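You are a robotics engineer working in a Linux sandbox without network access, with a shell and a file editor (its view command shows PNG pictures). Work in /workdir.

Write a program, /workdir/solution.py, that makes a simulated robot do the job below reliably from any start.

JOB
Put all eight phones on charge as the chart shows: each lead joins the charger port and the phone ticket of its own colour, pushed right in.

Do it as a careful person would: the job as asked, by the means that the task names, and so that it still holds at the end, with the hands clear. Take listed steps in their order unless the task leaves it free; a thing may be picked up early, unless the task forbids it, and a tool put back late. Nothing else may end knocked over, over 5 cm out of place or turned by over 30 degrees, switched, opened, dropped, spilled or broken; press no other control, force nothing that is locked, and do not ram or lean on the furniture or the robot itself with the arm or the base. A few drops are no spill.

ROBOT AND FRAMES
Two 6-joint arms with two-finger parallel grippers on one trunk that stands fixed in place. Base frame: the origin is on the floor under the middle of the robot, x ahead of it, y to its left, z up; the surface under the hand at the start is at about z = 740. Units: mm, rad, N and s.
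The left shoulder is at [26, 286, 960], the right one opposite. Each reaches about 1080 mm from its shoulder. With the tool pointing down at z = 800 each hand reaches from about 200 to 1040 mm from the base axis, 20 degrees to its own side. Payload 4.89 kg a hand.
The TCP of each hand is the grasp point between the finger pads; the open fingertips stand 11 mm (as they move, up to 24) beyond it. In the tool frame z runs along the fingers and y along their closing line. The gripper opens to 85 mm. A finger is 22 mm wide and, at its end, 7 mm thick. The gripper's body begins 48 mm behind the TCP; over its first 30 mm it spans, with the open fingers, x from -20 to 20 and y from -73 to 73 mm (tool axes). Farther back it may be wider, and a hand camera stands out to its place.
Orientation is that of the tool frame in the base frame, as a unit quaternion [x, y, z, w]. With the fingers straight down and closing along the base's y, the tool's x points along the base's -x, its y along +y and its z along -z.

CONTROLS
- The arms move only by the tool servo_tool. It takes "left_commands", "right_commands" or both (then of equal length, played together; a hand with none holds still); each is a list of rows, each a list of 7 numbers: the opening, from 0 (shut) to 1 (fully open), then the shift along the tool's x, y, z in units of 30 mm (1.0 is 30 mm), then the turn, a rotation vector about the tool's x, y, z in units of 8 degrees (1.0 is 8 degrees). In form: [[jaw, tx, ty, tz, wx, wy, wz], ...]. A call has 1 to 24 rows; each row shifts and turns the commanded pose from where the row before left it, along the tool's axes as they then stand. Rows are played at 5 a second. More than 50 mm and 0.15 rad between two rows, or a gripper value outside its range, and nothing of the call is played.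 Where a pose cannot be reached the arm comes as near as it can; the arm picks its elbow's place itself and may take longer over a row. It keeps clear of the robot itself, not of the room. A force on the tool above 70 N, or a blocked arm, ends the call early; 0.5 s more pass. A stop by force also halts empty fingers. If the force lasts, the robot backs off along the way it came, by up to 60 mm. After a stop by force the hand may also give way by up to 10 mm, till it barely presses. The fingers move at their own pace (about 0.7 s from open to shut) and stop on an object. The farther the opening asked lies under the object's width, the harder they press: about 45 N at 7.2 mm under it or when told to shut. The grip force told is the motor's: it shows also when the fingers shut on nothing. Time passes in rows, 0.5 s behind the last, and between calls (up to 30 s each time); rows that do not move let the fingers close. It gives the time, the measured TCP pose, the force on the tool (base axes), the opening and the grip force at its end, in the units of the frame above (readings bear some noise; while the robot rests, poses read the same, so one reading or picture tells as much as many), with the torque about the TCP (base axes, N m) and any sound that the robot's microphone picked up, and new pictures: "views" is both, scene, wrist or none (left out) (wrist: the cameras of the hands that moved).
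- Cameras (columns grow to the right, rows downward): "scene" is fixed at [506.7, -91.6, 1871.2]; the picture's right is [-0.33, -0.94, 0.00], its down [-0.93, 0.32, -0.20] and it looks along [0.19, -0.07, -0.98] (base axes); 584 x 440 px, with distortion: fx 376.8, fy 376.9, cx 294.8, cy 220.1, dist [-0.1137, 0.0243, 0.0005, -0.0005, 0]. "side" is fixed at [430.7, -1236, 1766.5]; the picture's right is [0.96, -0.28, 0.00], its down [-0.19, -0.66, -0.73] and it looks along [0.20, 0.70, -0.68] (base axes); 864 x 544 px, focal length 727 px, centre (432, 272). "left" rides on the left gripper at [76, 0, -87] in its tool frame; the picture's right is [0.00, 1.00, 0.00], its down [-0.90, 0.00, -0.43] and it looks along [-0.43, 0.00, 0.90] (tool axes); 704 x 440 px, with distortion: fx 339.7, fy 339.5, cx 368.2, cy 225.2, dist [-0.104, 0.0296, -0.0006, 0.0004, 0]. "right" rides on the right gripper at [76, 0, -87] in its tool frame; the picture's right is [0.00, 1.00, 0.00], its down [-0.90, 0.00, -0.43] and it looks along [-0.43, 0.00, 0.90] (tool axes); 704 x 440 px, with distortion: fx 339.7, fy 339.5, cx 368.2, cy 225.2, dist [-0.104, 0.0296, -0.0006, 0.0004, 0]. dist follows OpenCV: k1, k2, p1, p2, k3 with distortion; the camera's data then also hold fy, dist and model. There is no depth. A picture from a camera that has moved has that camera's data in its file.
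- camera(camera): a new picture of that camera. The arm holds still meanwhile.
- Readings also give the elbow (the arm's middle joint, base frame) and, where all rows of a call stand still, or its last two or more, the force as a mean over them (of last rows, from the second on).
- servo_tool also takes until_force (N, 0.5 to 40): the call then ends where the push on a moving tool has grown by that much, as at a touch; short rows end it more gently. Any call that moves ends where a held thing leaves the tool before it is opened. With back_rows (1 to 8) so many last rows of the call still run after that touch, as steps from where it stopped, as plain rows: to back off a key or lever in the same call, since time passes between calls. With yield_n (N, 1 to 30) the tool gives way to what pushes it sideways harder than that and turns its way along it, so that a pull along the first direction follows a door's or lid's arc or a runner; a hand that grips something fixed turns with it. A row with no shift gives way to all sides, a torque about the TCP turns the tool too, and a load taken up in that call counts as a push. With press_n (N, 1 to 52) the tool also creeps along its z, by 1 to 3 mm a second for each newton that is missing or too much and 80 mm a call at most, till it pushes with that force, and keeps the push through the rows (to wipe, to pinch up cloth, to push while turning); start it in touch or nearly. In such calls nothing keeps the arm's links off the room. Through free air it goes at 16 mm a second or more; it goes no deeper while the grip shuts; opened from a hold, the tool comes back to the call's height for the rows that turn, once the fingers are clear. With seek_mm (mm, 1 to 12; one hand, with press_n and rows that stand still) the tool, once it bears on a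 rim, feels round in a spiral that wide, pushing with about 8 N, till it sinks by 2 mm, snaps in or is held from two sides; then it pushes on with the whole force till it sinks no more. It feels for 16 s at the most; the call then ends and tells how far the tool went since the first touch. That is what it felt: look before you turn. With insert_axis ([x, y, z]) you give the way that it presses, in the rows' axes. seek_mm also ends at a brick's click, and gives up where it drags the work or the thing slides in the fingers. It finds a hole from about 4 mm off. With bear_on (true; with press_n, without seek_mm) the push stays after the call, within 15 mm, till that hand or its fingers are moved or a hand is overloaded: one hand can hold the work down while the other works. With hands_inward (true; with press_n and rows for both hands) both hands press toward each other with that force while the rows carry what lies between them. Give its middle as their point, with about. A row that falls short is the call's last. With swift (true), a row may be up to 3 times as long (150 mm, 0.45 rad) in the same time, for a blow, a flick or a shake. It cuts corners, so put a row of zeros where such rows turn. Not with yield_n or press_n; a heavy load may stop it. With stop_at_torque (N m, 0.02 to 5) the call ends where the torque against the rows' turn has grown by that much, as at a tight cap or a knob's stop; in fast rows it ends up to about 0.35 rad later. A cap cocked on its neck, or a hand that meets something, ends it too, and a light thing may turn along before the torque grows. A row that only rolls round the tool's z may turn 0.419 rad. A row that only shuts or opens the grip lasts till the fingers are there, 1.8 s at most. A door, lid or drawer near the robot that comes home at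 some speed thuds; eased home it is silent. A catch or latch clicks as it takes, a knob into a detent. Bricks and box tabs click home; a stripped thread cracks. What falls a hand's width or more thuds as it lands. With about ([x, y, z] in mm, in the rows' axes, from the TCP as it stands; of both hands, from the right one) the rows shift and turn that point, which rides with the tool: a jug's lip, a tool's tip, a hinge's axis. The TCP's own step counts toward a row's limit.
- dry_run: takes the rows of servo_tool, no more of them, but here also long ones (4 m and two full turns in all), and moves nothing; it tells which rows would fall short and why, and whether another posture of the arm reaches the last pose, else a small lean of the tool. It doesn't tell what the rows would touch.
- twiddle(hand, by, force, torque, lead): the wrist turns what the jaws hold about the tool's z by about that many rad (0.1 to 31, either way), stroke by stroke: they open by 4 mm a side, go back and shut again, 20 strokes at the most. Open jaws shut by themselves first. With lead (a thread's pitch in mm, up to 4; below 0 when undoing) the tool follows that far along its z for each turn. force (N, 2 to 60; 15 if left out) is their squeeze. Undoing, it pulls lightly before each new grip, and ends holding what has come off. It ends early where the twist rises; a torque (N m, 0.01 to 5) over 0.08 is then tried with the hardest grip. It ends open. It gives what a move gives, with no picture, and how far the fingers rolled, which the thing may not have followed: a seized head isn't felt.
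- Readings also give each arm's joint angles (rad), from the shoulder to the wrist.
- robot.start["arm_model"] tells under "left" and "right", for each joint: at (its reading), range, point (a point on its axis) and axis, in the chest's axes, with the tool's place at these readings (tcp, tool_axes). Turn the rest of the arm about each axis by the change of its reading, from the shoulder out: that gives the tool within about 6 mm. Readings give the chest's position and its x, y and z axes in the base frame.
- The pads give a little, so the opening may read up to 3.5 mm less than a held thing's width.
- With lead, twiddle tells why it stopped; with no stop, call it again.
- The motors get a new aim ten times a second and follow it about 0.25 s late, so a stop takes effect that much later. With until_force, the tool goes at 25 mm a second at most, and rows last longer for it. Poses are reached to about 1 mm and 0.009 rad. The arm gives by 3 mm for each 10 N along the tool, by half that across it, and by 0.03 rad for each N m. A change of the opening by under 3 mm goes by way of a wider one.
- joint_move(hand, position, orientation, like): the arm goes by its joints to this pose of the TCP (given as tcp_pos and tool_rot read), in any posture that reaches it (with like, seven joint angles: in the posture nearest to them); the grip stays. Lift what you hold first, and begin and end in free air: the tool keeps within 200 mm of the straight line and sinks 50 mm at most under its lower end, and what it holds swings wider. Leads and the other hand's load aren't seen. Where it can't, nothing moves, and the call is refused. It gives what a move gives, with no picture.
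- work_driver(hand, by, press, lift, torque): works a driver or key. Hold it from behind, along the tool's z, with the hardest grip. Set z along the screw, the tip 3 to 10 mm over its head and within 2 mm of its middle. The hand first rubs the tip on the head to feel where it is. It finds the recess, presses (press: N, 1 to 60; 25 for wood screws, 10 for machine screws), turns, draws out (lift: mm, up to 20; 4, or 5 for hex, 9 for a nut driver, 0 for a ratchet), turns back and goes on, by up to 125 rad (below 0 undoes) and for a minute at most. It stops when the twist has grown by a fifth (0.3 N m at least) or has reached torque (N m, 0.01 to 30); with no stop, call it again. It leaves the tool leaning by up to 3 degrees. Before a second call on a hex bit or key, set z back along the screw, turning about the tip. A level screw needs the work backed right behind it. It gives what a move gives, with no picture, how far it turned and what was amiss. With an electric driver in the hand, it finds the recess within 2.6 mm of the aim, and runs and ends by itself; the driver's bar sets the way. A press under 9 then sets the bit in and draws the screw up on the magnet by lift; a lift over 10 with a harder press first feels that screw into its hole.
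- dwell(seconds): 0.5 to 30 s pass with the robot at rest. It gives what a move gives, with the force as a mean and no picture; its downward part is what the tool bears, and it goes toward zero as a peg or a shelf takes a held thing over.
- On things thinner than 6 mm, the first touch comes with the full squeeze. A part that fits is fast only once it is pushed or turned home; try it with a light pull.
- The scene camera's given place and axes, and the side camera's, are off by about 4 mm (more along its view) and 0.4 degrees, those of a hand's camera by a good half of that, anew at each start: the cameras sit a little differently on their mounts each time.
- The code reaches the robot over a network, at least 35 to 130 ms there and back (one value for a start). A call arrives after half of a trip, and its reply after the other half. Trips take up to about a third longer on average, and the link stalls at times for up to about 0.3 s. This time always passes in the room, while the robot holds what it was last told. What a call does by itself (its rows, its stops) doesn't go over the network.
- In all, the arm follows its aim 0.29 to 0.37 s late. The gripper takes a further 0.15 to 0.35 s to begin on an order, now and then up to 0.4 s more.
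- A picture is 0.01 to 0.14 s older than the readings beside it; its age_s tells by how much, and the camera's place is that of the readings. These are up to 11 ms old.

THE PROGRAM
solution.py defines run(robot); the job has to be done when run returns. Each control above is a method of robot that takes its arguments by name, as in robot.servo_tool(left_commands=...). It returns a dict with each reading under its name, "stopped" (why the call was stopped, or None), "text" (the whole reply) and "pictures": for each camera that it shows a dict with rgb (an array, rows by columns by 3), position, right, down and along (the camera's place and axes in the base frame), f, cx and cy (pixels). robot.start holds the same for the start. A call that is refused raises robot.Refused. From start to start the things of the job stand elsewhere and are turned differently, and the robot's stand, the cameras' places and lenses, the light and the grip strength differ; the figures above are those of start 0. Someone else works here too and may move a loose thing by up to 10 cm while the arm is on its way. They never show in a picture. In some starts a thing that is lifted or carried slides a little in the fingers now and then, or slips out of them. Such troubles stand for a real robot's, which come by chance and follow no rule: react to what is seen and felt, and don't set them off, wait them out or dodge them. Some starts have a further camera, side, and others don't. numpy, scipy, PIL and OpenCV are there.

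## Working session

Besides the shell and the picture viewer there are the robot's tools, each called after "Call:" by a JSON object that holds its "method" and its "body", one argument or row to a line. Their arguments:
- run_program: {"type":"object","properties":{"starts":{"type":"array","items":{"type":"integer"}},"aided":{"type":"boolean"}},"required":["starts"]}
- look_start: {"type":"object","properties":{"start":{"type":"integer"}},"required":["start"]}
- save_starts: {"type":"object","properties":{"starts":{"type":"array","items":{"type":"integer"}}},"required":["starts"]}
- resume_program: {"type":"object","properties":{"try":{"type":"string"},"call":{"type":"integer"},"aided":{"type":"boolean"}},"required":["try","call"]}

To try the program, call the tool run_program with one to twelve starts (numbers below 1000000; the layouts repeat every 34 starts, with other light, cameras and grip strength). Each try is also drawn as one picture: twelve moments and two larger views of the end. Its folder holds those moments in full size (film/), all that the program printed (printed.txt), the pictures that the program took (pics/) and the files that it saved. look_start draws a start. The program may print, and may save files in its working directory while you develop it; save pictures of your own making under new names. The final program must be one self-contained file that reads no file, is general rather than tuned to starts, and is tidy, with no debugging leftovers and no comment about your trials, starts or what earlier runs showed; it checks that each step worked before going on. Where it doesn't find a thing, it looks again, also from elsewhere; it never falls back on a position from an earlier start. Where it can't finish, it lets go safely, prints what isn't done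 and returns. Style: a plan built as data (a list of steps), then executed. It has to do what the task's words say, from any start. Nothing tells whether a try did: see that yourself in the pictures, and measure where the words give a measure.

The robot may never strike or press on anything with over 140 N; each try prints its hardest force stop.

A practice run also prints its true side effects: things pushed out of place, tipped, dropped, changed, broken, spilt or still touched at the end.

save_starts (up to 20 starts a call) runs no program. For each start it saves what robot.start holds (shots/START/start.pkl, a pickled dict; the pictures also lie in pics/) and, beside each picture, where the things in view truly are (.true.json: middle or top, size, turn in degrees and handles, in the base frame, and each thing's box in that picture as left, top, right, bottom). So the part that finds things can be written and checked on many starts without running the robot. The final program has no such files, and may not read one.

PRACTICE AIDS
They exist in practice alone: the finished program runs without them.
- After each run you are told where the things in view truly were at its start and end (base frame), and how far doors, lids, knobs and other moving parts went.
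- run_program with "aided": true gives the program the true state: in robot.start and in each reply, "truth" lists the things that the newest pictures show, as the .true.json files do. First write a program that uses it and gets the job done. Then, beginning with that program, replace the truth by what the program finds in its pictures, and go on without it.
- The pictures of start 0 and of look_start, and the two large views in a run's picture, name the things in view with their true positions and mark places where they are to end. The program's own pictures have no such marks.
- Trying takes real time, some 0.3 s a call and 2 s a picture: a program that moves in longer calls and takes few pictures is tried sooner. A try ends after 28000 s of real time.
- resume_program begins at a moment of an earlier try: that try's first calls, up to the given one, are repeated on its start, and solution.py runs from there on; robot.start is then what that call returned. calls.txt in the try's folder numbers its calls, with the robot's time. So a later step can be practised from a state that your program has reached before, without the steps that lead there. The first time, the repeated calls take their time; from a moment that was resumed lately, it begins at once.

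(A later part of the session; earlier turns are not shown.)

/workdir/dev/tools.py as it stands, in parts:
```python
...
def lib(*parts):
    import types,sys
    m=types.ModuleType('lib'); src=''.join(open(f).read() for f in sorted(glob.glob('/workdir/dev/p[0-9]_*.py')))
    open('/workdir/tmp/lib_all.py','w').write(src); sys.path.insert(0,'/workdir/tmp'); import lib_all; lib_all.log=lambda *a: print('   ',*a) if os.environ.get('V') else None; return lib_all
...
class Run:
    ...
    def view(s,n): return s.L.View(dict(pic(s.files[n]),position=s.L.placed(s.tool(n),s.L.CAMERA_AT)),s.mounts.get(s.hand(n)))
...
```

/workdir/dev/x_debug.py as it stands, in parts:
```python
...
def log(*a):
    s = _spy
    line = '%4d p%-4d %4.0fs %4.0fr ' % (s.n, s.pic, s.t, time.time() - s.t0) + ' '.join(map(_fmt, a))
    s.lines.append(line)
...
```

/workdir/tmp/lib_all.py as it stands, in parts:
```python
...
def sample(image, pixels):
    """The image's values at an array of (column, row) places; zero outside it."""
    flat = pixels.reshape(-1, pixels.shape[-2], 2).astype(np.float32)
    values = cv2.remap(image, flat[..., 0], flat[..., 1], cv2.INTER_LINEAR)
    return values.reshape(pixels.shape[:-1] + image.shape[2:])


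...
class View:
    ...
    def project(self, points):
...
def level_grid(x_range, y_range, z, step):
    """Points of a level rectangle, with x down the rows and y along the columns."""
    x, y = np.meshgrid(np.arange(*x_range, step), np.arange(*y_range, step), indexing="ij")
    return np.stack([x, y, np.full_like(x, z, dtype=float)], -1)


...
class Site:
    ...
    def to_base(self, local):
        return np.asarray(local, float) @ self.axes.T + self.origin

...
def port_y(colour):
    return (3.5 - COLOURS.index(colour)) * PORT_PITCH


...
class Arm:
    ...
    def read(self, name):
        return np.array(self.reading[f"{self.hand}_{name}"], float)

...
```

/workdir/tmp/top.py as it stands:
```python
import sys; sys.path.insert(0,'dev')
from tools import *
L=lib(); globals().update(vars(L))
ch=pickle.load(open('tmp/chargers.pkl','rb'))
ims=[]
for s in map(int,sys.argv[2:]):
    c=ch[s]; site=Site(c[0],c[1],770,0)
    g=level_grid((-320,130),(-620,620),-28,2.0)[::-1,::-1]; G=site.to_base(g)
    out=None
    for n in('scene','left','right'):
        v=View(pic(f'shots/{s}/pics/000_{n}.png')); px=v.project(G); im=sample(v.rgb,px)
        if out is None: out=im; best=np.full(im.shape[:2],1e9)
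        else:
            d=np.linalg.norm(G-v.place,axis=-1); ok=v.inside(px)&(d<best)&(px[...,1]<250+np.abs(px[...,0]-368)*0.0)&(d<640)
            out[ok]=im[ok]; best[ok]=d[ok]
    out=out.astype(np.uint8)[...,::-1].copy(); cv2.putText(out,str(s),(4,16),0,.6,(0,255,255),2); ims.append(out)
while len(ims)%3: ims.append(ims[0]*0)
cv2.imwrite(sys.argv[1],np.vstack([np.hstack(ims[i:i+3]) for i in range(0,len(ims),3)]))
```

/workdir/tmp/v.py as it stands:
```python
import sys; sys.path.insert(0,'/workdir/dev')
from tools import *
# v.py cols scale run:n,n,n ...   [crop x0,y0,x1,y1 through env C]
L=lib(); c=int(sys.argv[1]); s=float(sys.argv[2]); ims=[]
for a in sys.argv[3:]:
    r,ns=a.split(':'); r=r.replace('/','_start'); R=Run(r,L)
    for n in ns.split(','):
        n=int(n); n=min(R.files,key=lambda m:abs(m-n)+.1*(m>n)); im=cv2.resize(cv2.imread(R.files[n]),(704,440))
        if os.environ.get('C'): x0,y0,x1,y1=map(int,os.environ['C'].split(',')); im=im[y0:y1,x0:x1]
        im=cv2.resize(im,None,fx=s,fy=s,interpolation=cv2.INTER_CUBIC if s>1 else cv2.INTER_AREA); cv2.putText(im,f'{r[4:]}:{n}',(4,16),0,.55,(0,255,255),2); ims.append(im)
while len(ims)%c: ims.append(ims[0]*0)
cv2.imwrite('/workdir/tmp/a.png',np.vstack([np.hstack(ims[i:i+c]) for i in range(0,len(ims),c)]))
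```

View /workdir/tmp/a.png

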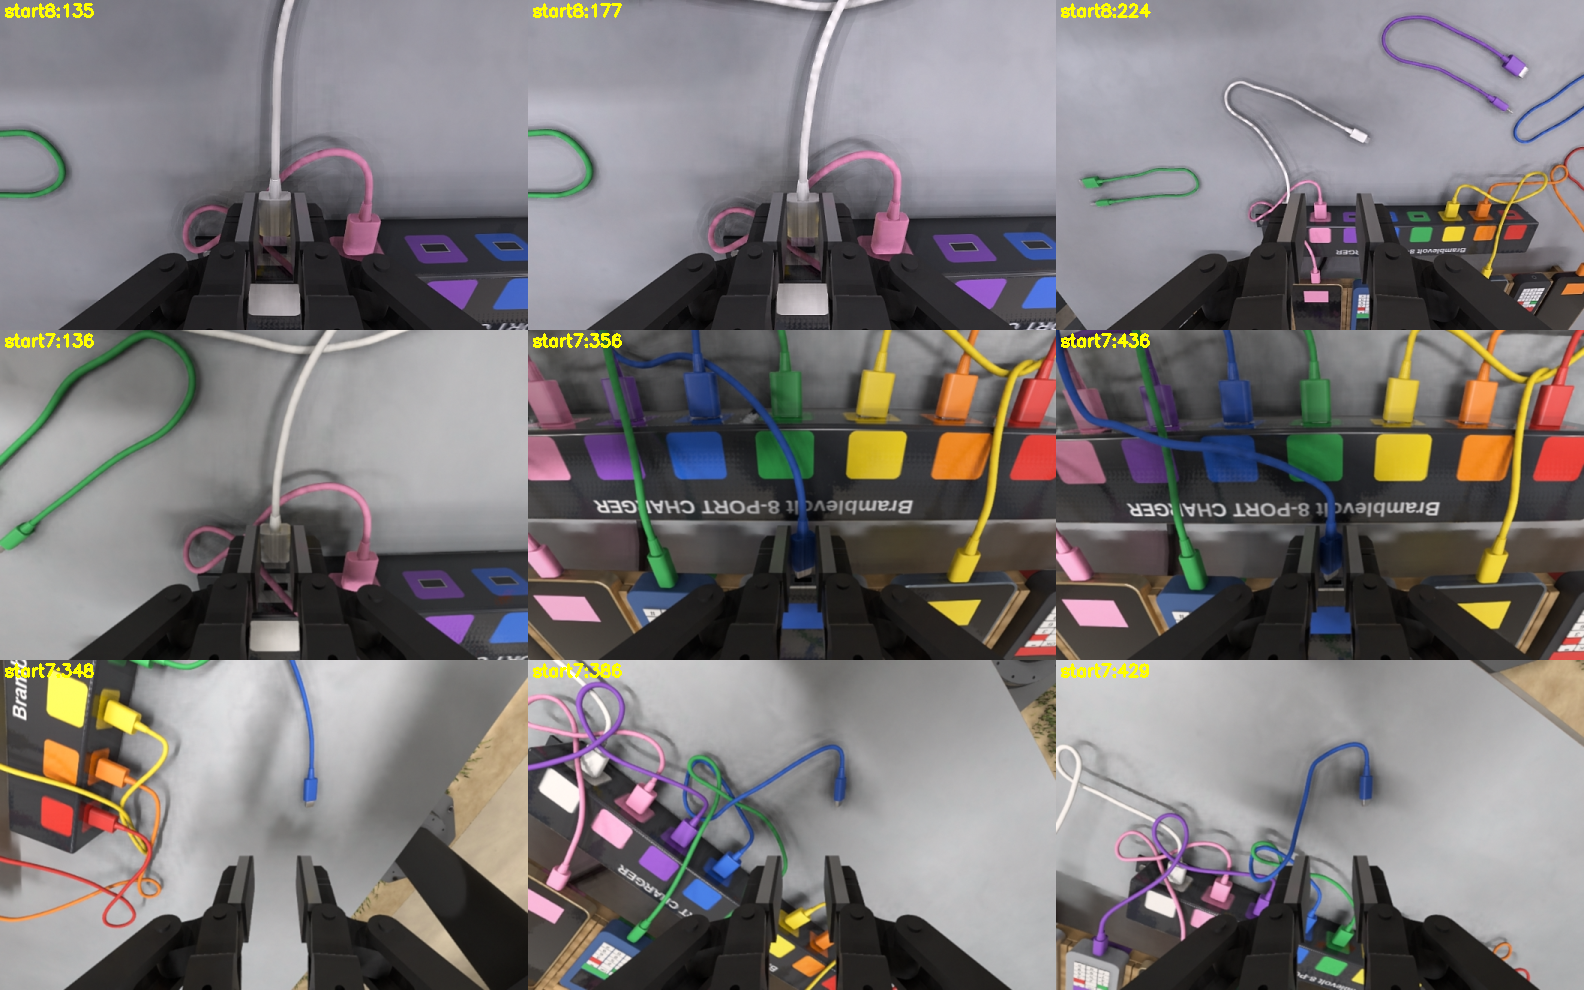

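```bash
cd /workdir && cat > tmp/tr.py <<'EOF'
import sys,re
# prints the steps that had trouble, briefly
for d in sys.argv[1:]:
    d=d if '/' in d and 'runs' in d else 'runs/'+d.replace('/','_start')
    L=open(d+'/log.txt').read().split('\n'); blocks=[[]]
    for l in L:
        if ' == ' in l: blocks.append([])
        blocks[-1].append(l)
    print('#####',d)
    for b in blocks:
        if any(k in l for l in b for k in('TROUBLE','HEARD','Traceback')):
            push=[]
            for l in b:
                l=re.sub(r' +\d+s +\d+r','',l); w=l.split()
                if len(w)<3: continue
                if w[2] in('ready','down','dragged','pinched') : continue
                if w[2]=='push': push.append(w[3]); continue
                if push: print('      push',' '.join(push)); push=[]
                l=re.sub(r'(\d)\.\d(?=[ \]])',r'\1',l).replace('-0 ','0 ').replace('-0]','0]')
                print(re.sub(r'^ *\d+ ','',l)[:170])
EOF
python tmp/tr.py 011/2 011/1 011/29
```

```text
##### runs/011_start2
p70 == yellow phone
p79 sight right [-128 -17 3 -101 0 0] 0.87 -> [-129 -17 3 -103 0 0] 0.92
p79 grip [-125 -4 24 -103 0 0] 20.50 0.10
p79 width 12.10 [0 0 0]
p84 hold [12 0 -21] 0.07 seen [-2 0 -1] [0 -1 0] 0.52
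      push 3.27 1.65 3.03 1.61 3.26 1.68 3.18 1.97 2.57 1.77 2.57 2.03 2.96 1.58
p87 TROUBLE the plug didn't go in
p87 == yellow phone
p124 sight right [-215 43 3 -24 0 0] 0.85 -> [-215 43 3 -22 0 0] 0.72
p124 grip [-228 49 24 -22 0 0] 22.00 0.02
p124 width 13.70 [0 0 0]
p124 TROUBLE the fingers shut to 13 mm
p135 pinch right [-226 92 24 -145 0 0] 14.00 cost 3.32 0.00 315
p135 drag to [-164 -42] [-155 7] -100.00
p135 == yellow phone
p148 sight right [-126 2 3 27 0 0] 0.89 -> [-126 2 4 26 -8 15] 0.74
p148 grip [-138 -4 24 26 0 0] 19.50 51.40
p148 width 14.00 [0 0 0]
p148 TROUBLE the fingers shut to 14 mm
p159 pinch right [-171 4 24 -81 0 0] 14.00 cost 76.58 34.25 360
p159 drag to [-160 -56] [-152 -11] -100.00
p159 == yellow phone
p172 sight right [-140 -3 3 7 0 0] 0.85 -> [-140 -4 4 7 -7 18] 0.67
p172 grip [-157 -7 24 7 0 0] 19.50 13.93
p172 width 13.70 [0 0 2]
p172 TROUBLE the fingers shut to 13 mm
p183 pinch right [-184 11 24 -95 0 0] 14.00 cost 22.67 7.87 320
p183 drag to [-156 -56] [-147 -10] -100.00
p183 == yellow phone
p196 sight right [-143 -4 3 8 0 0] 0.87 -> [-143 -4 4 9 -3 17] 0.74
p196 grip [-157 -7 24 9 0 0] 22.00 0.00
p196 width 13.60 [0 0 0]
p201 hold [13 0 -21] 2.89 seen [0 0 0] [0 2 0] 0.50
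      push -5.49 -4.63 -4.36 -4.36 -3.99 -3.89 -3.60 -3.70 -3.09 -3.79 -3.85 -3.85 -4.96 -4.96
p204 TROUBLE the plug didn't go in
p335 == red charger
p342 sight right [-71 377 4 88 0 0] 0.96 -> [-70 376 4 86 0 0] 0.88
p342 grip [-72 363 24 86 0 0] 23.50 191.16
p342 TROUBLE other leads crowd the plug
p348 pinch right [-79 298 24 81 0 0] 14.00 cost 42.13 5.15 325
p348 drag to [-166 376] [-178 298] 81.16
p348 == red charger
p361 sight right [-156 374 4 74 0 0] 0.95 -> [-156 374 4 74 0 0] 0.97
p361 grip [-160 361 24 74 0 0] 26.00 0.00
p361 width 15.80 [0 0 2]
p366 hold [15 0 -20] -0.14 seen [2 0 -1] [0 0 0] 0.65
p366 TROUBLE the right hand didn't arrive
p366 == red charger
p375 sight right [-20 160 4 -14 0 -2] 0.81 -> [-22 160 14 -12 -3 5] 0.74
p375 grip [-35 165 32 -12 0 0] 23.50 23.97
p375 TROUBLE the right hand didn't arrive
p375 == red charger
p383 sight right [-20 160 4 -13 -1 -2] 0.79 -> [-21 160 12 -13 -3 2] 0.69
p383 grip [-34 164 30 -13 0 0] 23.50 28.90
p383 TROUBLE the right hand was stopped in row 4 (right hand): the force on the tool passed its limit at 70 N (the readings are from after the stop); th
p383 == red charger
p391 sight right [-20 160 4 -14 0 -2] 0.77 -> [-21 160 12 -13 -3 3] 0.71
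p391 grip [-35 165 31 -13 0 0] 23.50 24.83
p391 TROUBLE the right hand didn't arrive
p391 == green charger
p397 sight right [4 -297 4 -95 0 -3] 0.87 -> [4 -299 4 -95 0 0] 0.85
p397 TROUBLE there is no room to grip the plug
p403 pinch right [-35 -211 24 -34 0 0] 14.00 cost 75.25 13.45 55
p403 drag to [-166 -300] [-245 -245] -34.62
p403 == green charger
p403 HEARD pop
p416 sight right [-73 -300 4 -92 0 -1] 0.79 -> [-74 -300 4 -93 0 0] 0.85
p416 grip [-73 -286 24 -93 0 0] 21.00 84.34
p416 TROUBLE other leads crowd the plug
p422 pinch right [-76 -250 24 -69 0 0] 14.00 cost 6.31 1.52 540
p422 drag to [-164 -300] [-181 -253] -69.36
p443 == blue charger
p451 sight left [-91 495 4 92 0 2] 0.96 -> [-90 496 4 83 0 0] 0.93
p451 grip [-93 483 24 83 0 0] 23.50 9.08
p451 width 15.80 [-1 0 0]
p451 TROUBLE the plug was laid ready for the other arm
p473 == green phone
p482 sight right [-3 27 4 3 0 0] 0.60 -> [-13 25 4 4 0 0] 0.20
p486 sight right [-9 -190 4 -10 0 0] 0.60 -> [0 -191 4 -8 0 0] 0.70
p486 TROUBLE there is no room to grip the plug
p492 pinch right [-76 -152 24 -56 0 0] 14.00 cost 42.54 2.43 465
p492 drag to [-176 -90] [-162 -11] -100.00
##### runs/011_start1
p136 == white phone
p154 sight right [68 -321 3 76 0 0] 0.51 -> None 0.00
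p158 sight right [104 -380 3 -81 0 0] 0.51 -> None 0.00
p164 sight right [78 -260 3 -42 0 0] 0.56 -> None 0.00
p166 TROUBLE the plug wasn't found
p172 pinch right [-108 -141 24 -84 0 0] 14.00 cost 41.49 0.86 260
p172 drag to [-166 -268] [-152 -189] -100.00
p288 == green phone
p297 sight right [-173 -71 4 -122 0 -1] 0.89 -> [-174 -71 4 -122 0 0] 0.96
p297 grip [-167 -58 24 -122 0 0] 16.50 92.74
p297 TROUBLE other leads crowd the plug
p303 pinch right [-101 31 28 171 0 0] 14.00 cost 86.93 2.28 210
p303 drag to [-178 -118] [-164 -39] 260.00
p303 == green phone
p316 sight right [-165 -82 4 -127 0 -1] 0.92 -> [-167 -82 4 -127 0 0] 0.94
p316 grip [-159 -70 24 -127 0 0] 16.50 80.13
p316 TROUBLE other leads crowd the plug
p322 pinch right [-95 11 32 164 0 0] 14.00 cost 88.19 5.86 215
p322 drag to [-192 -118] [-178 -39] 260.00
p322 HEARD pop
p322 == green phone
p335 sight right [-163 -87 4 -130 0 0] 0.94 -> [-165 -87 4 -131 0 0] 0.95
p335 grip [-157 -76 24 -131 0 0] 16.50 66.30
p335 TROUBLE other leads crowd the plug
p341 pinch right [-102 23 24 -100 0 0] 14.00 cost 90.88 5.10 215
p341 drag to [-208 -98] [-194 -19] -100.00
p341 == green phone
p354 sight right [-161 -141 4 -73 0 0] 0.95 -> [-162 -141 4 -74 1 -1] 0.76
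p354 grip [-167 -124 24 -74 1 0] 14.00 416.12
p354 TROUBLE other leads crowd the plug
p360 pinch right [-172 -105 24 -74 0 0] 14.00 cost 28.06 6.34 595
p360 drag to [-224 -100] [-217 -63] -100.00
p381 == blue phone
p390 sight right [-94 -6 3 172 0 0] 0.74 -> [-96 -5 3 177 -28 -8] 0.66
p390 grip [-84 -5 28 177 -10 0] 20.50 32.34
p390 width 12.20 [0 0 0]
p396 hold [15 0 -23] 18.20 seen [0 0 0] [0 -3 0] 0.61
p396 TROUBLE the right hand was stopped in row 6 (right hand): the held thing left the tool; the commanded pose is now the measured one
p396 == blue phone
p405 sight right [-26 76 3 75 0 0] 0.73 -> [-29 72 33 74 -23 0] 0.85
p405 TROUBLE there is no room to grip the plug
p411 pinch right [-67 -20 44 -4 0 0] 14.00 cost 69.25 2.53 345
p411 drag to [-166 88] [-152 9] 100.00
p411 == blue phone
p424 sight right [-43 -26 3 74 0 0] 0.61 -> None 0.00
p428 sight right [-33 -31 3 -107 0 0] 0.55 -> None 0.00
p434 sight right [-1 41 3 83 0 0] 0.56 -> [-29 71 34 75 -22 -8] 0.82
p434 TROUBLE there is no room to grip the plug
p440 pinch right [-71 -18 41 -6 0 0] 14.00 cost 64.84 1.08 400
p440 drag to [-166 88] [-152 9] 100.00
p440 HEARD pop
p440 == blue phone
p453 sight right [-16 -22 3 -7 0 0] 0.65 -> [-14 -22 3 -8 0 0] 0.39
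p457 sight right [-53 -17 3 76 0 0] 0.52 -> [-14 -21 3 -12 0 0] 0.46
p463 sight right [-10 43 3 86 0 0] 0.56 -> [-29 71 33 70 -16 -1] 0.85
p463 TROUBLE there is no room to grip the plug
p469 pinch right [-74 -16 24 -4 0 0] 14.00 cost 52.60 0.36 460
p469 drag to [-166 88] [-152 9] 100.00
p469 == blue phone
p483 sight right [-124 59 3 60 0 0] 0.65 -> [-129 62 3 65 0 0] 0.41
p489 sight right [-6 42 3 82 0 0] 0.61 -> [-28 67 34 69 -22 12] 0.81
p489 TROUBLE there is no room to grip the plug
p495 pinch right [-68 -38 24 65 0 0] 14.00 cost 74.41 4.10 610
p495 drag to [-170 92] [-156 13] 100.00
##### runs/011_start29
p203 == red phone
p212 sight left [-81 146 4 6 0 0] 0.56 -> [-34 211 4 54 0 0] 0.75
p212 grip [-43 198 25 54 6 0] 19.00 33.61
p212 width 9.10 [0 0 3]
p212 TROUBLE the left hand was stopped in row 2 (left hand): the held thing left the tool; the commanded pose is now the measured one
p212 == red phone
p224 sight left [-29 211 4 55 0 0] 0.83 -> [-30 211 4 54 0 0] 0.86
p224 grip [-40 195 25 54 6 0] 15.00 88.62
p224 TROUBLE other leads crowd the plug
p230 pinch left [-106 143 24 23 0 0] 14.00 cost 56.79 0.21 670
p230 drag to [-234 240] [-220 161] 100.00
p230 == red phone
p243 sight left [-86 139 4 6 0 0] 0.52 -> [-83 147 20 9 5 -2] 0.29
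p249 sight left [-29 209 4 49 0 0] 0.70 -> [-28 209 4 51 0 0] 0.76
p249 grip [-40 194 25 51 6 0] 15.00 62.91
p249 TROUBLE other leads crowd the plug
p255 pinch left [-111 141 28 20 0 0] 14.00 cost 64.28 0.39 565
p255 drag to [-234 242] [-220 163] 100.00
p255 HEARD pop
p255 == red phone
p268 sight left [-14 150 4 6 0 0] 0.62 -> [-30 206 4 49 0 0] 0.76
p268 grip [-42 191 25 49 6 0] 16.50 102.74
p268 TROUBLE other leads crowd the plug
p274 pinch left [-106 120 24 43 0 0] 14.00 cost 67.24 0.06 680
p274 drag to [-230 232] [-216 153] 100.00
p274 == red phone
p288 sight left [-173 222 4 84 0 -1] 0.88 -> [-174 222 4 83 0 0] 0.95
p288 grip [-174 206 25 83 6 0] 16.50 183.39
p288 TROUBLE other leads crowd the plug
p294 pinch left [-136 138 24 -163 0 0] 14.00 cost 51.64 2.86 370
p294 drag to [-234 258] [-220 179] -260.00
p330 == green phone
p339 sight right [-159 -85 4 -118 0 1] 0.81 -> [-159 -85 4 -118 0 0] 0.80
p339 grip [-151 -73 24 -118 0 0] 16.50 62.43
p339 TROUBLE other leads crowd the plug
p345 pinch right [-125 -6 24 -103 0 0] 14.00 cost 43.09 2.21 345
p345 drag to [-188 -112] [-174 -33] -100.00
p366 == blue phone
p375 sight right [-60 26 3 92 0 0] 0.88 -> [-60 25 3 75 -30 12] 0.60
p375 grip [-64 14 29 75 -12 0] 20.50 6.94
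p375 width 11.90 [1 0 5]
p375 HEARD pop
p380 hold [15 0 -23] 18.16 seen [2 0 2] [0 -3 0] 0.50
      push 5.53 -0.77 -3.27 4.06 -0.94 -2.61 -3.71 -1.32 -3.08 -2.32 -3.45 2.67 -0.89
p383 TROUBLE the plug didn't go in
p383 == blue phone
p419 sight right [-147 0 3 55 0 0] 0.96 -> [-147 0 3 55 0 0] 0.95
p419 grip [-155 -11 24 55 0 0] 18.00 5.04
p419 TROUBLE something is in the fingers' way
p428 pinch right [-127 -66 25 146 0 0] 14.00 cost 83.99 29.68 305
p428 drag to [-142 62] [-130 -6] 100.00
```

```bash
cd /workdir && python tmp/tr.py 011/3 011/27
```

```text
##### runs/011_start3
p39 == orange phone
p49 sight left [-70 109 3 -177 0 0] 0.52 -> [-7 143 3 47 0 0] 0.79
p49 TROUBLE there is no room to grip the plug
p55 pinch left [-93 134 24 -32 0 0] 14.00 cost 43.49 1.52 750
p55 drag to [-216 12] [-202 90] -100.00
p55 == orange phone
p68 sight left [-6 142 3 44 0 0] 0.84 -> [-6 143 3 44 0 0] 0.80
p68 TROUBLE there is no room to grip the plug
p74 pinch left [-86 140 24 -37 0 0] 14.00 cost 35.37 0.47 780
p74 drag to [-216 12] [-202 90] -100.00
p74 HEARD pop
p74 == orange phone
p87 sight left [-4 149 3 39 0 -1] 0.83 -> [-8 147 7 41 10 -10] 0.86
p87 TROUBLE there is no room to grip the plug
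p93 pinch left [-57 119 24 -2 0 0] 14.00 cost 18.09 4.19 690
p93 drag to [-216 12] [-206 67] -100.00
p93 == orange phone
p107 sight left [-180 23 3 -44 0 0] 0.77 -> [-181 22 3 -47 0 0] 0.74
p107 grip [-190 32 24 -47 0 0] 17.00 172.51
p107 TROUBLE other leads crowd the plug
p113 pinch left [-212 65 24 -84 0 0] 14.00 cost 43.60 18.27 280
p113 drag to [-230 -24] [-220 28] -100.00
p113 == orange phone
p126 sight left [-200 -14 3 -52 0 0] 0.75 -> [-200 -15 3 -53 0 0] 0.74
p126 grip [-207 -3 24 -53 0 0] 19.50 155.13
p126 TROUBLE other leads crowd the plug
p132 pinch left [-209 85 24 -120 0 0] 14.00 cost 56.19 0.61 315
p132 drag to [-182 60] [-168 138] -100.00
p200 == white charger
p207 sight right [-192 -442 4 -90 0 1] 0.88 -> [-193 -444 4 -89 0 0] 0.67
p207 grip [-193 -430 24 -89 0 0] 26.00 0.00
p207 width 16.00 [0 0 0]
p212 hold [12 0 -20] 0.16 seen [0 0 -1] [0 2 0] 0.30
      push 1.20 1.14 4.80 1.32 4.78 1.12 1.42 0.90 1.16 1.14 6.54 6.56
p214 TROUBLE the plug didn't go in
p290 == purple phone
p299 sight right [-9 -73 4 14 0 0] 0.63 -> [-12 -79 4 0 0 0] 0.78
p299 TROUBLE there is no room to grip the plug
p305 pinch right [-106 -51 31 -25 0 0] 14.00 cost 55.12 0.00 680
p305 drag to [-166 -180] [-152 -101] -100.00
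p305 == purple phone
p318 sight right [-11 -78 4 0 0 0] 0.93 -> [-12 -79 4 0 0 0] 0.90
p318 TROUBLE there is no room to grip the plug
p324 pinch right [-56 -79 25 -5 0 0] 14.00 cost 20.70 4.70 740
p324 drag to [-166 -180] [-158 -136] -100.00
p410 == green phone
p419 sight right [-138 -127 4 -171 0 1] 0.94 -> [-139 -127 4 -170 0 0] 0.97
p419 grip [-125 -126 24 -170 0 0] 16.50 67.74
p419 TROUBLE other leads crowd the plug
p425 pinch right [-92 -114 24 -139 0 0] 14.00 cost 32.60 13.72 395
p425 drag to [-178 -98] [-169 -50] -100.00
p425 == green phone
p434 HEARD thud
p438 sight right [-33 -93 4 -34 0 1] 0.74 -> [-91 -79 19 -121 6 -17] 0.32
p442 sight right [-60 -68 4 131 0 0] 0.68 -> None 0.00
p448 sight right [-107 -219 4 -174 0 -1] 0.96 -> [-110 -219 4 -168 -24 -11] 0.85
p448 grip [-99 -218 27 -168 -6 0] 16.50 2.55
p448 width 12.10 [0 0 0]
p448 TROUBLE the fingers shut to 12 mm
p459 pinch right [-85 -213 36 -169 0 0] 14.00 cost 124.12 44.62 120
p459 TROUBLE the fingers missed the cable
p459 == green phone
p471 sight right [-113 -208 4 -169 0 0] 0.86 -> [-115 -209 4 -168 -15 -3] 0.77
p471 grip [-102 -206 25 -168 0 0] 19.00 0.00
p471 width 12.40 [0 0 0]
p471 TROUBLE the fingers shut to 12 mm
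p482 pinch right [-100 -205 36 -170 0 0] 14.00 cost 80.45 17.83 170
p482 TROUBLE the fingers missed the cable
p482 == green phone
p494 sight right [-116 -208 4 -170 0 -3] 0.95 -> [-118 -208 4 -169 -15 -4] 0.81
p494 grip [-104 -206 25 -169 0 0] 19.00 0.00
p494 width 12.40 [0 0 0]
p494 TROUBLE the fingers shut to 12 mm
p505 pinch right [-106 -207 36 -171 0 0] 14.00 cost 62.60 6.96 160
p505 TROUBLE the fingers missed the cable
p505 == green phone
p517 sight right [-116 -208 4 -171 0 -3] 0.95 -> [-118 -208 4 -170 -14 -2] 0.77
p517 grip [-105 -206 25 -170 0 0] 19.00 0.00
p517 width 12.50 [0 0 0]
p517 TROUBLE the fingers shut to 12 mm
p528 pinch right [-89 -204 24 -169 0 0] 14.00 cost 117.38 47.00 140
p528 drag to [-180 -96] [-174 -66] -100.00
p528 == blue phone
p541 sight right [-185 56 3 116 0 0] 0.75 -> [-188 55 5 119 -2 58] 0.86
p541 TROUBLE the plug stands askew
p547 pinch right [-170 26 24 118 0 0] 14.00 cost 21.11 0.97 135
p547 drag to [-162 94] [-156 60] 100.00
p547 == blue phone
p560 sight right [-161 92 3 106 0 0] 0.76 -> [-160 93 6 102 2 49] 0.86
p560 TROUBLE the plug stands askew
p566 pinch right [-149 44 24 99 0 0] 14.00 cost 12.65 4.46 290
p566 drag to [-202 106] [-193 56] 100.00
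p566 == blue phone
p579 sight right [-206 102 3 111 0 0] 0.69 -> [-206 103 6 108 0 -78] 0.86
p579 TROUBLE the plug stands askew
p585 pinch right [-191 57 24 105 0 0] 14.00 cost 9.07 1.85 300
p585 drag to [-146 92] [-137 44] 100.00
p585 == blue phone
p598 sight right [-146 91 3 102 0 0] 0.93 -> [-147 92 5 101 -2 35] 0.88
p598 grip [-144 79 24 101 0 0] 22.00 1.12
p598 width 13.80 [0 0 0]
p598 TROUBLE the fingers shut to 13 mm
p609 pinch right [-138 47 24 98 0 0] 14.00 cost 19.14 6.13 315
p609 drag to [-194 96] [-185 50] 100.00
p609 == blue phone
p622 sight right [-192 93 3 103 0 0] 0.63 -> [-195 93 5 107 0 66] 0.68
p622 TROUBLE the plug stands askew
p628 pinch right [-180 48 24 106 0 0] 14.00 cost 9.89 2.29 240
p628 drag to [-142 98] [-133 51] 100.00
##### runs/011_start27
p27 == orange charger
p31 sight left [-106 85 4 108 0 1] 0.95 -> [-107 85 4 109 0 0] 0.92
p31 grip [-101 72 24 109 0 0] 23.50 66.44
p31 TROUBLE other leads crowd the plug
p37 pinch left [-89 31 24 106 0 0] 14.00 cost 13.31 1.60 415
p37 drag to [-234 112] [-217 57] 106.67
p57 == orange phone
p66 sight left [-11 87 3 5 0 0] 0.96 -> [-11 87 3 5 0 0] 0.94
p66 TROUBLE there is no room to grip the plug
p72 pinch left [-64 82 24 4 0 0] 14.00 cost 6.14 0.00 920
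p72 drag to [-142 202] [-132 149] 100.00
p94 == yellow charger
p101 sight left [-106 -87 4 -88 0 0] 0.92 -> [-108 -87 4 -86 0 0] 0.97
p101 grip [-111 -70 24 -86 0 0] 23.50 187.29
p101 TROUBLE other leads crowd the plug
p108 pinch right [-130 7 24 -94 0 0] 14.00 cost 55.35 2.71 485
p108 drag to [-188 -114] [-180 -17] -94.26
p108 == yellow charger
p121 sight right [-128 -84 4 -64 0 0] 0.79 -> [-129 -84 4 -62 0 0] 0.83
p121 grip [-136 -71 24 -62 0 0] 21.00 410.26
p121 TROUBLE other leads crowd the plug
p127 pinch right [-212 -28 24 -32 0 0] 14.00 cost 55.64 1.67 645
p127 drag to [-186 -126] [-265 -73] -32.16
p127 == yellow charger
p140 sight right [-158 -77 4 -25 0 0] 0.87 -> [-160 -79 5 -26 -11 -4] 0.65
p140 grip [-172 -73 26 -26 0 0] 21.00 211.63
p140 TROUBLE other leads crowd the plug
p146 pinch right [-219 -63 24 19 0 0] 14.00 cost 15.54 0.48 825
p146 drag to [-142 -132] [-199 -152] 19.66
p202 == pink phone
p211 sight right [-54 -144 3 -71 0 0] 0.77 -> [-55 -144 3 -72 0 0] 0.89
p211 grip [-60 -127 24 -72 0 0] 17.00 133.34
p211 TROUBLE other leads crowd the plug
p217 pinch right [-78 -99 24 -28 0 0] 14.00 cost 4.71 1.08 645
p217 drag to [-164 -222] [-155 -172] -100.00
p217 == pink phone
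p231 sight right [-130 -194 3 -113 0 0] 0.58 -> [-133 -194 7 -117 -2 14] 0.69
p231 grip [-126 -182 26 -117 0 0] 18.00 45.41
p231 width 13.80 [-2 2 5]
p231 TROUBLE the fingers shut to 13 mm
p242 pinch right [-138 -142 24 -89 0 0] 14.00 cost 8.67 1.75 330
p242 drag to [-166 -222] [-156 -170] -100.00
p278 == white phone
p296 sight right [100 -389 3 -82 0 0] 0.49 -> None 0.00
p302 sight right [85 -291 3 -53 0 0] 0.58 -> None 0.00
p304 TROUBLE the plug wasn't found
p310 TROUBLE the cable can't be pinched either
p310 == white phone
p316 sight right [45 -250 3 -50 0 0] 0.50 -> None 0.00
p320 sight right [99 -378 3 -82 0 0] 0.49 -> None 0.00
p326 sight right [82 -280 3 -49 0 0] 0.56 -> None 0.00
p328 TROUBLE the plug wasn't found
p334 TROUBLE the cable can't be pinched either
p413 == green charger
p421 sight right [25 -288 4 -78 0 -4] 0.91 -> [24 -288 4 -80 0 0] 0.85
p421 TROUBLE there is no room to grip the plug
p427 TROUBLE the cable can't be pinched either
p427 == green charger
p433 sight right [26 -288 4 -79 0 0] 0.89 -> [24 -288 4 -80 0 0] 0.83
p433 TROUBLE there is no room to grip the plug
p439 TROUBLE the cable can't be pinched either
p439 == green charger
p445 sight right [25 -288 4 -79 0 0] 0.89 -> [24 -288 4 -80 0 0] 0.83
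p445 TROUBLE there is no room to grip the plug
p451 TROUBLE the cable can't be pinched either
p451 == green charger
p457 sight right [25 -288 4 -79 0 1] 0.90 -> [24 -288 4 -80 0 0] 0.81
p457 TROUBLE there is no room to grip the plug
p463 TROUBLE the cable can't be pinched either
p463 == green charger
p469 sight right [25 -288 4 -79 0 0] 0.89 -> [24 -287 4 -79 0 0] 0.85
p469 TROUBLE there is no room to grip the plug
p475 TROUBLE the cable can't be pinched either
```

```bash
cd /workdir && python tmp/top.py tmp/b.png 0 1 2 3 4 5 6 7 8 9 10 11 12 13 14 15 16 17 && python tmp/v.py 4 0.56 011/0:410,414 011/2:531,535 011/7:460,463 011/8:438,441 011/1:502,505 011/3:635,638 011/27:507,510 011/29:452,455
```

```text
(no output)
```

View /workdir/tmp/b.png

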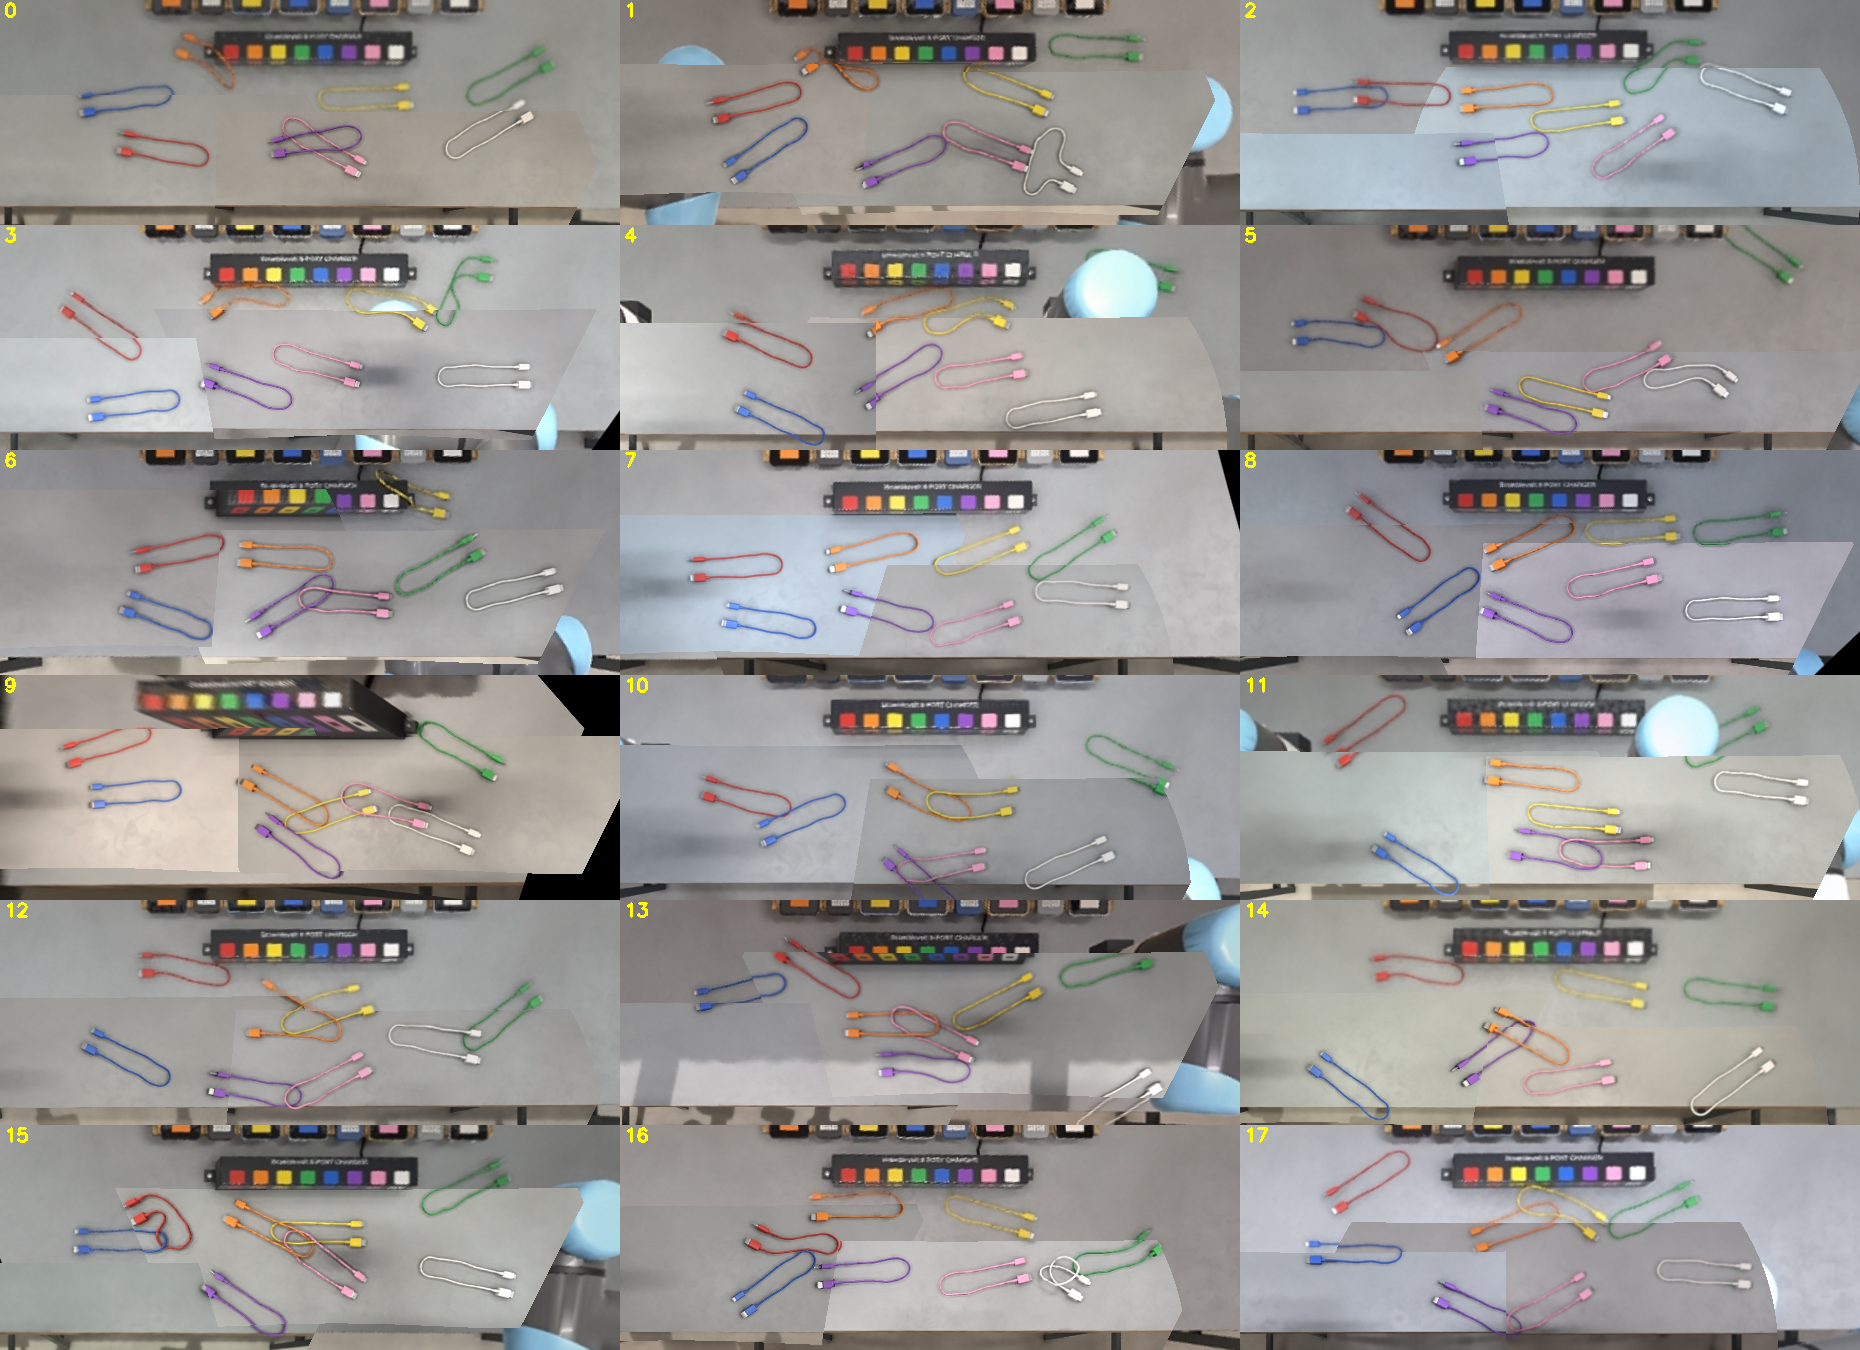

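View /workdir/tmp/a.png

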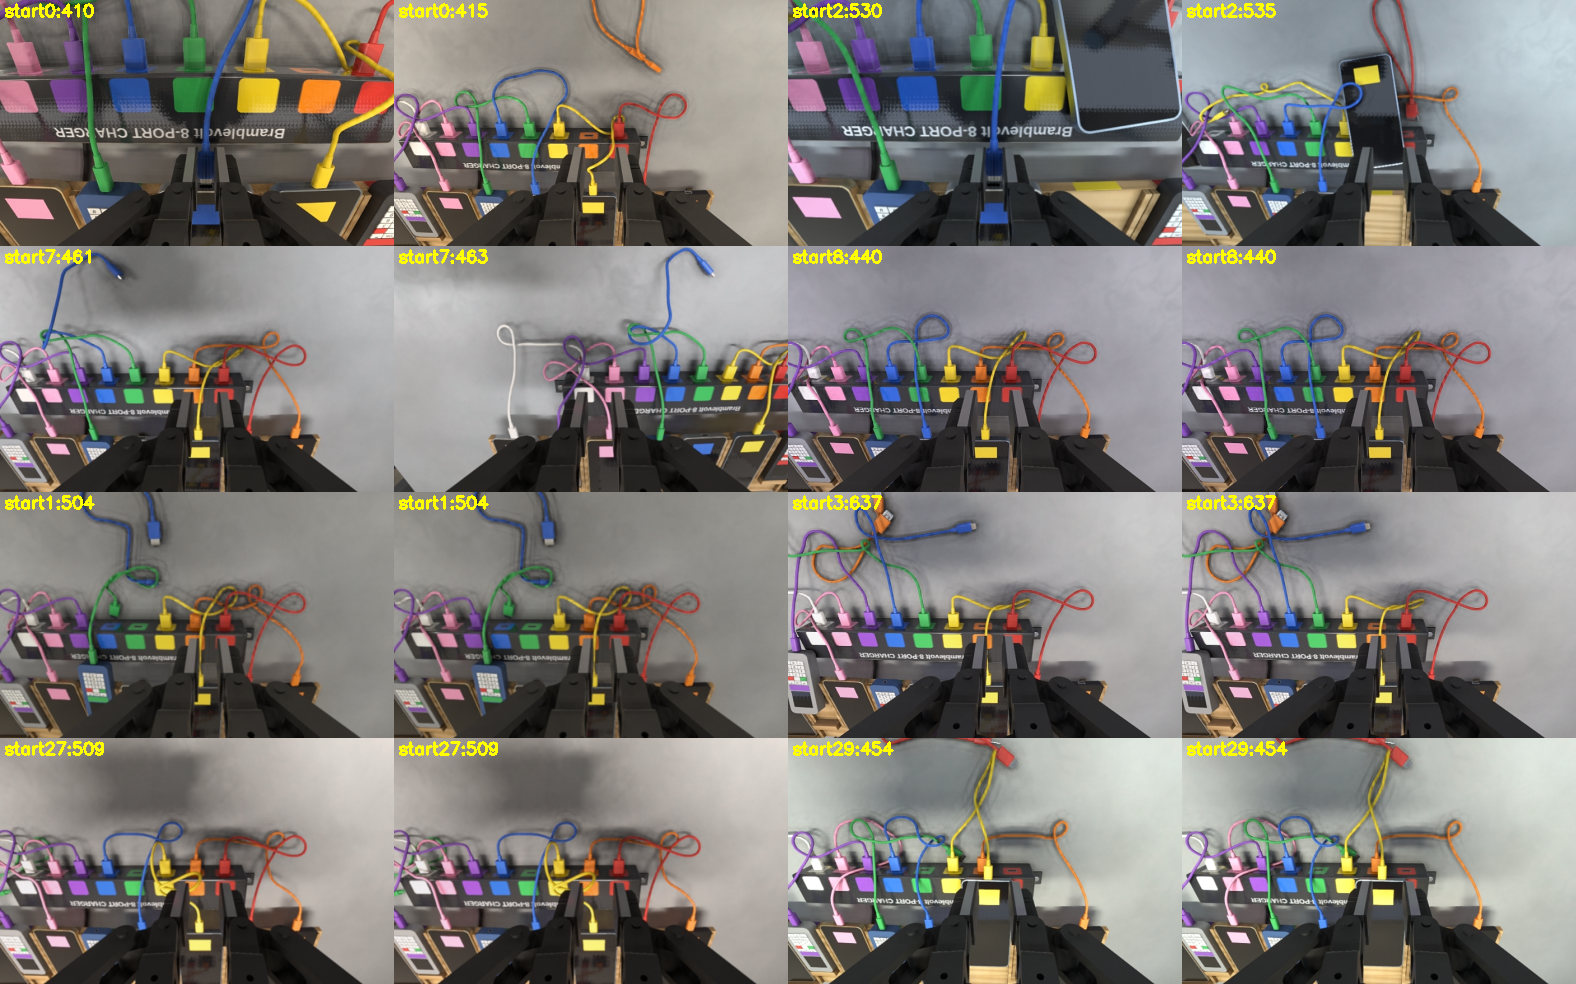

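```bash
cd /workdir && cat > tmp/after.py <<'EOF'
import sys; sys.path.insert(0,'/workdir/dev')
from tools import *
L=lib(); globals().update(vars(L))
# top-down picture of the first wide view of every phone step
rows=[]
for a in sys.argv[1:]:
    R=Run(a.replace('/','_start'),L); ims=[]; seen=set()
    for l in R.lines:
        if ' == ' in l and l.endswith('phone') and l.split()[-2] not in seen:
            c=l.split()[-2]; seen.add(c); n=min(m for m in R.files if m>int(l.split()[0])); v=R.view(n); y=port_y(c)
            g=level_grid((-270,30),(y-200,y+200),-27,1.7)[::-1,::-1]
            im=sample(v.rgb,v.project(R.site.to_base(g))).astype(np.uint8)[...,::-1].copy(); cv2.putText(im,f'{a[4:]} {c} {n}',(4,14),0,.5,(0,255,255),1); ims.append(im)
    while len(ims)<8: ims.append(ims[0]*0)
    rows.append(np.hstack(ims))
cv2.imwrite('tmp/a.png',np.vstack(rows))
EOF
python tmp/after.py 011/0 011/1 011/2 011/3 011/7 011/8 011/27 011/29
```

```text
(no output)
```

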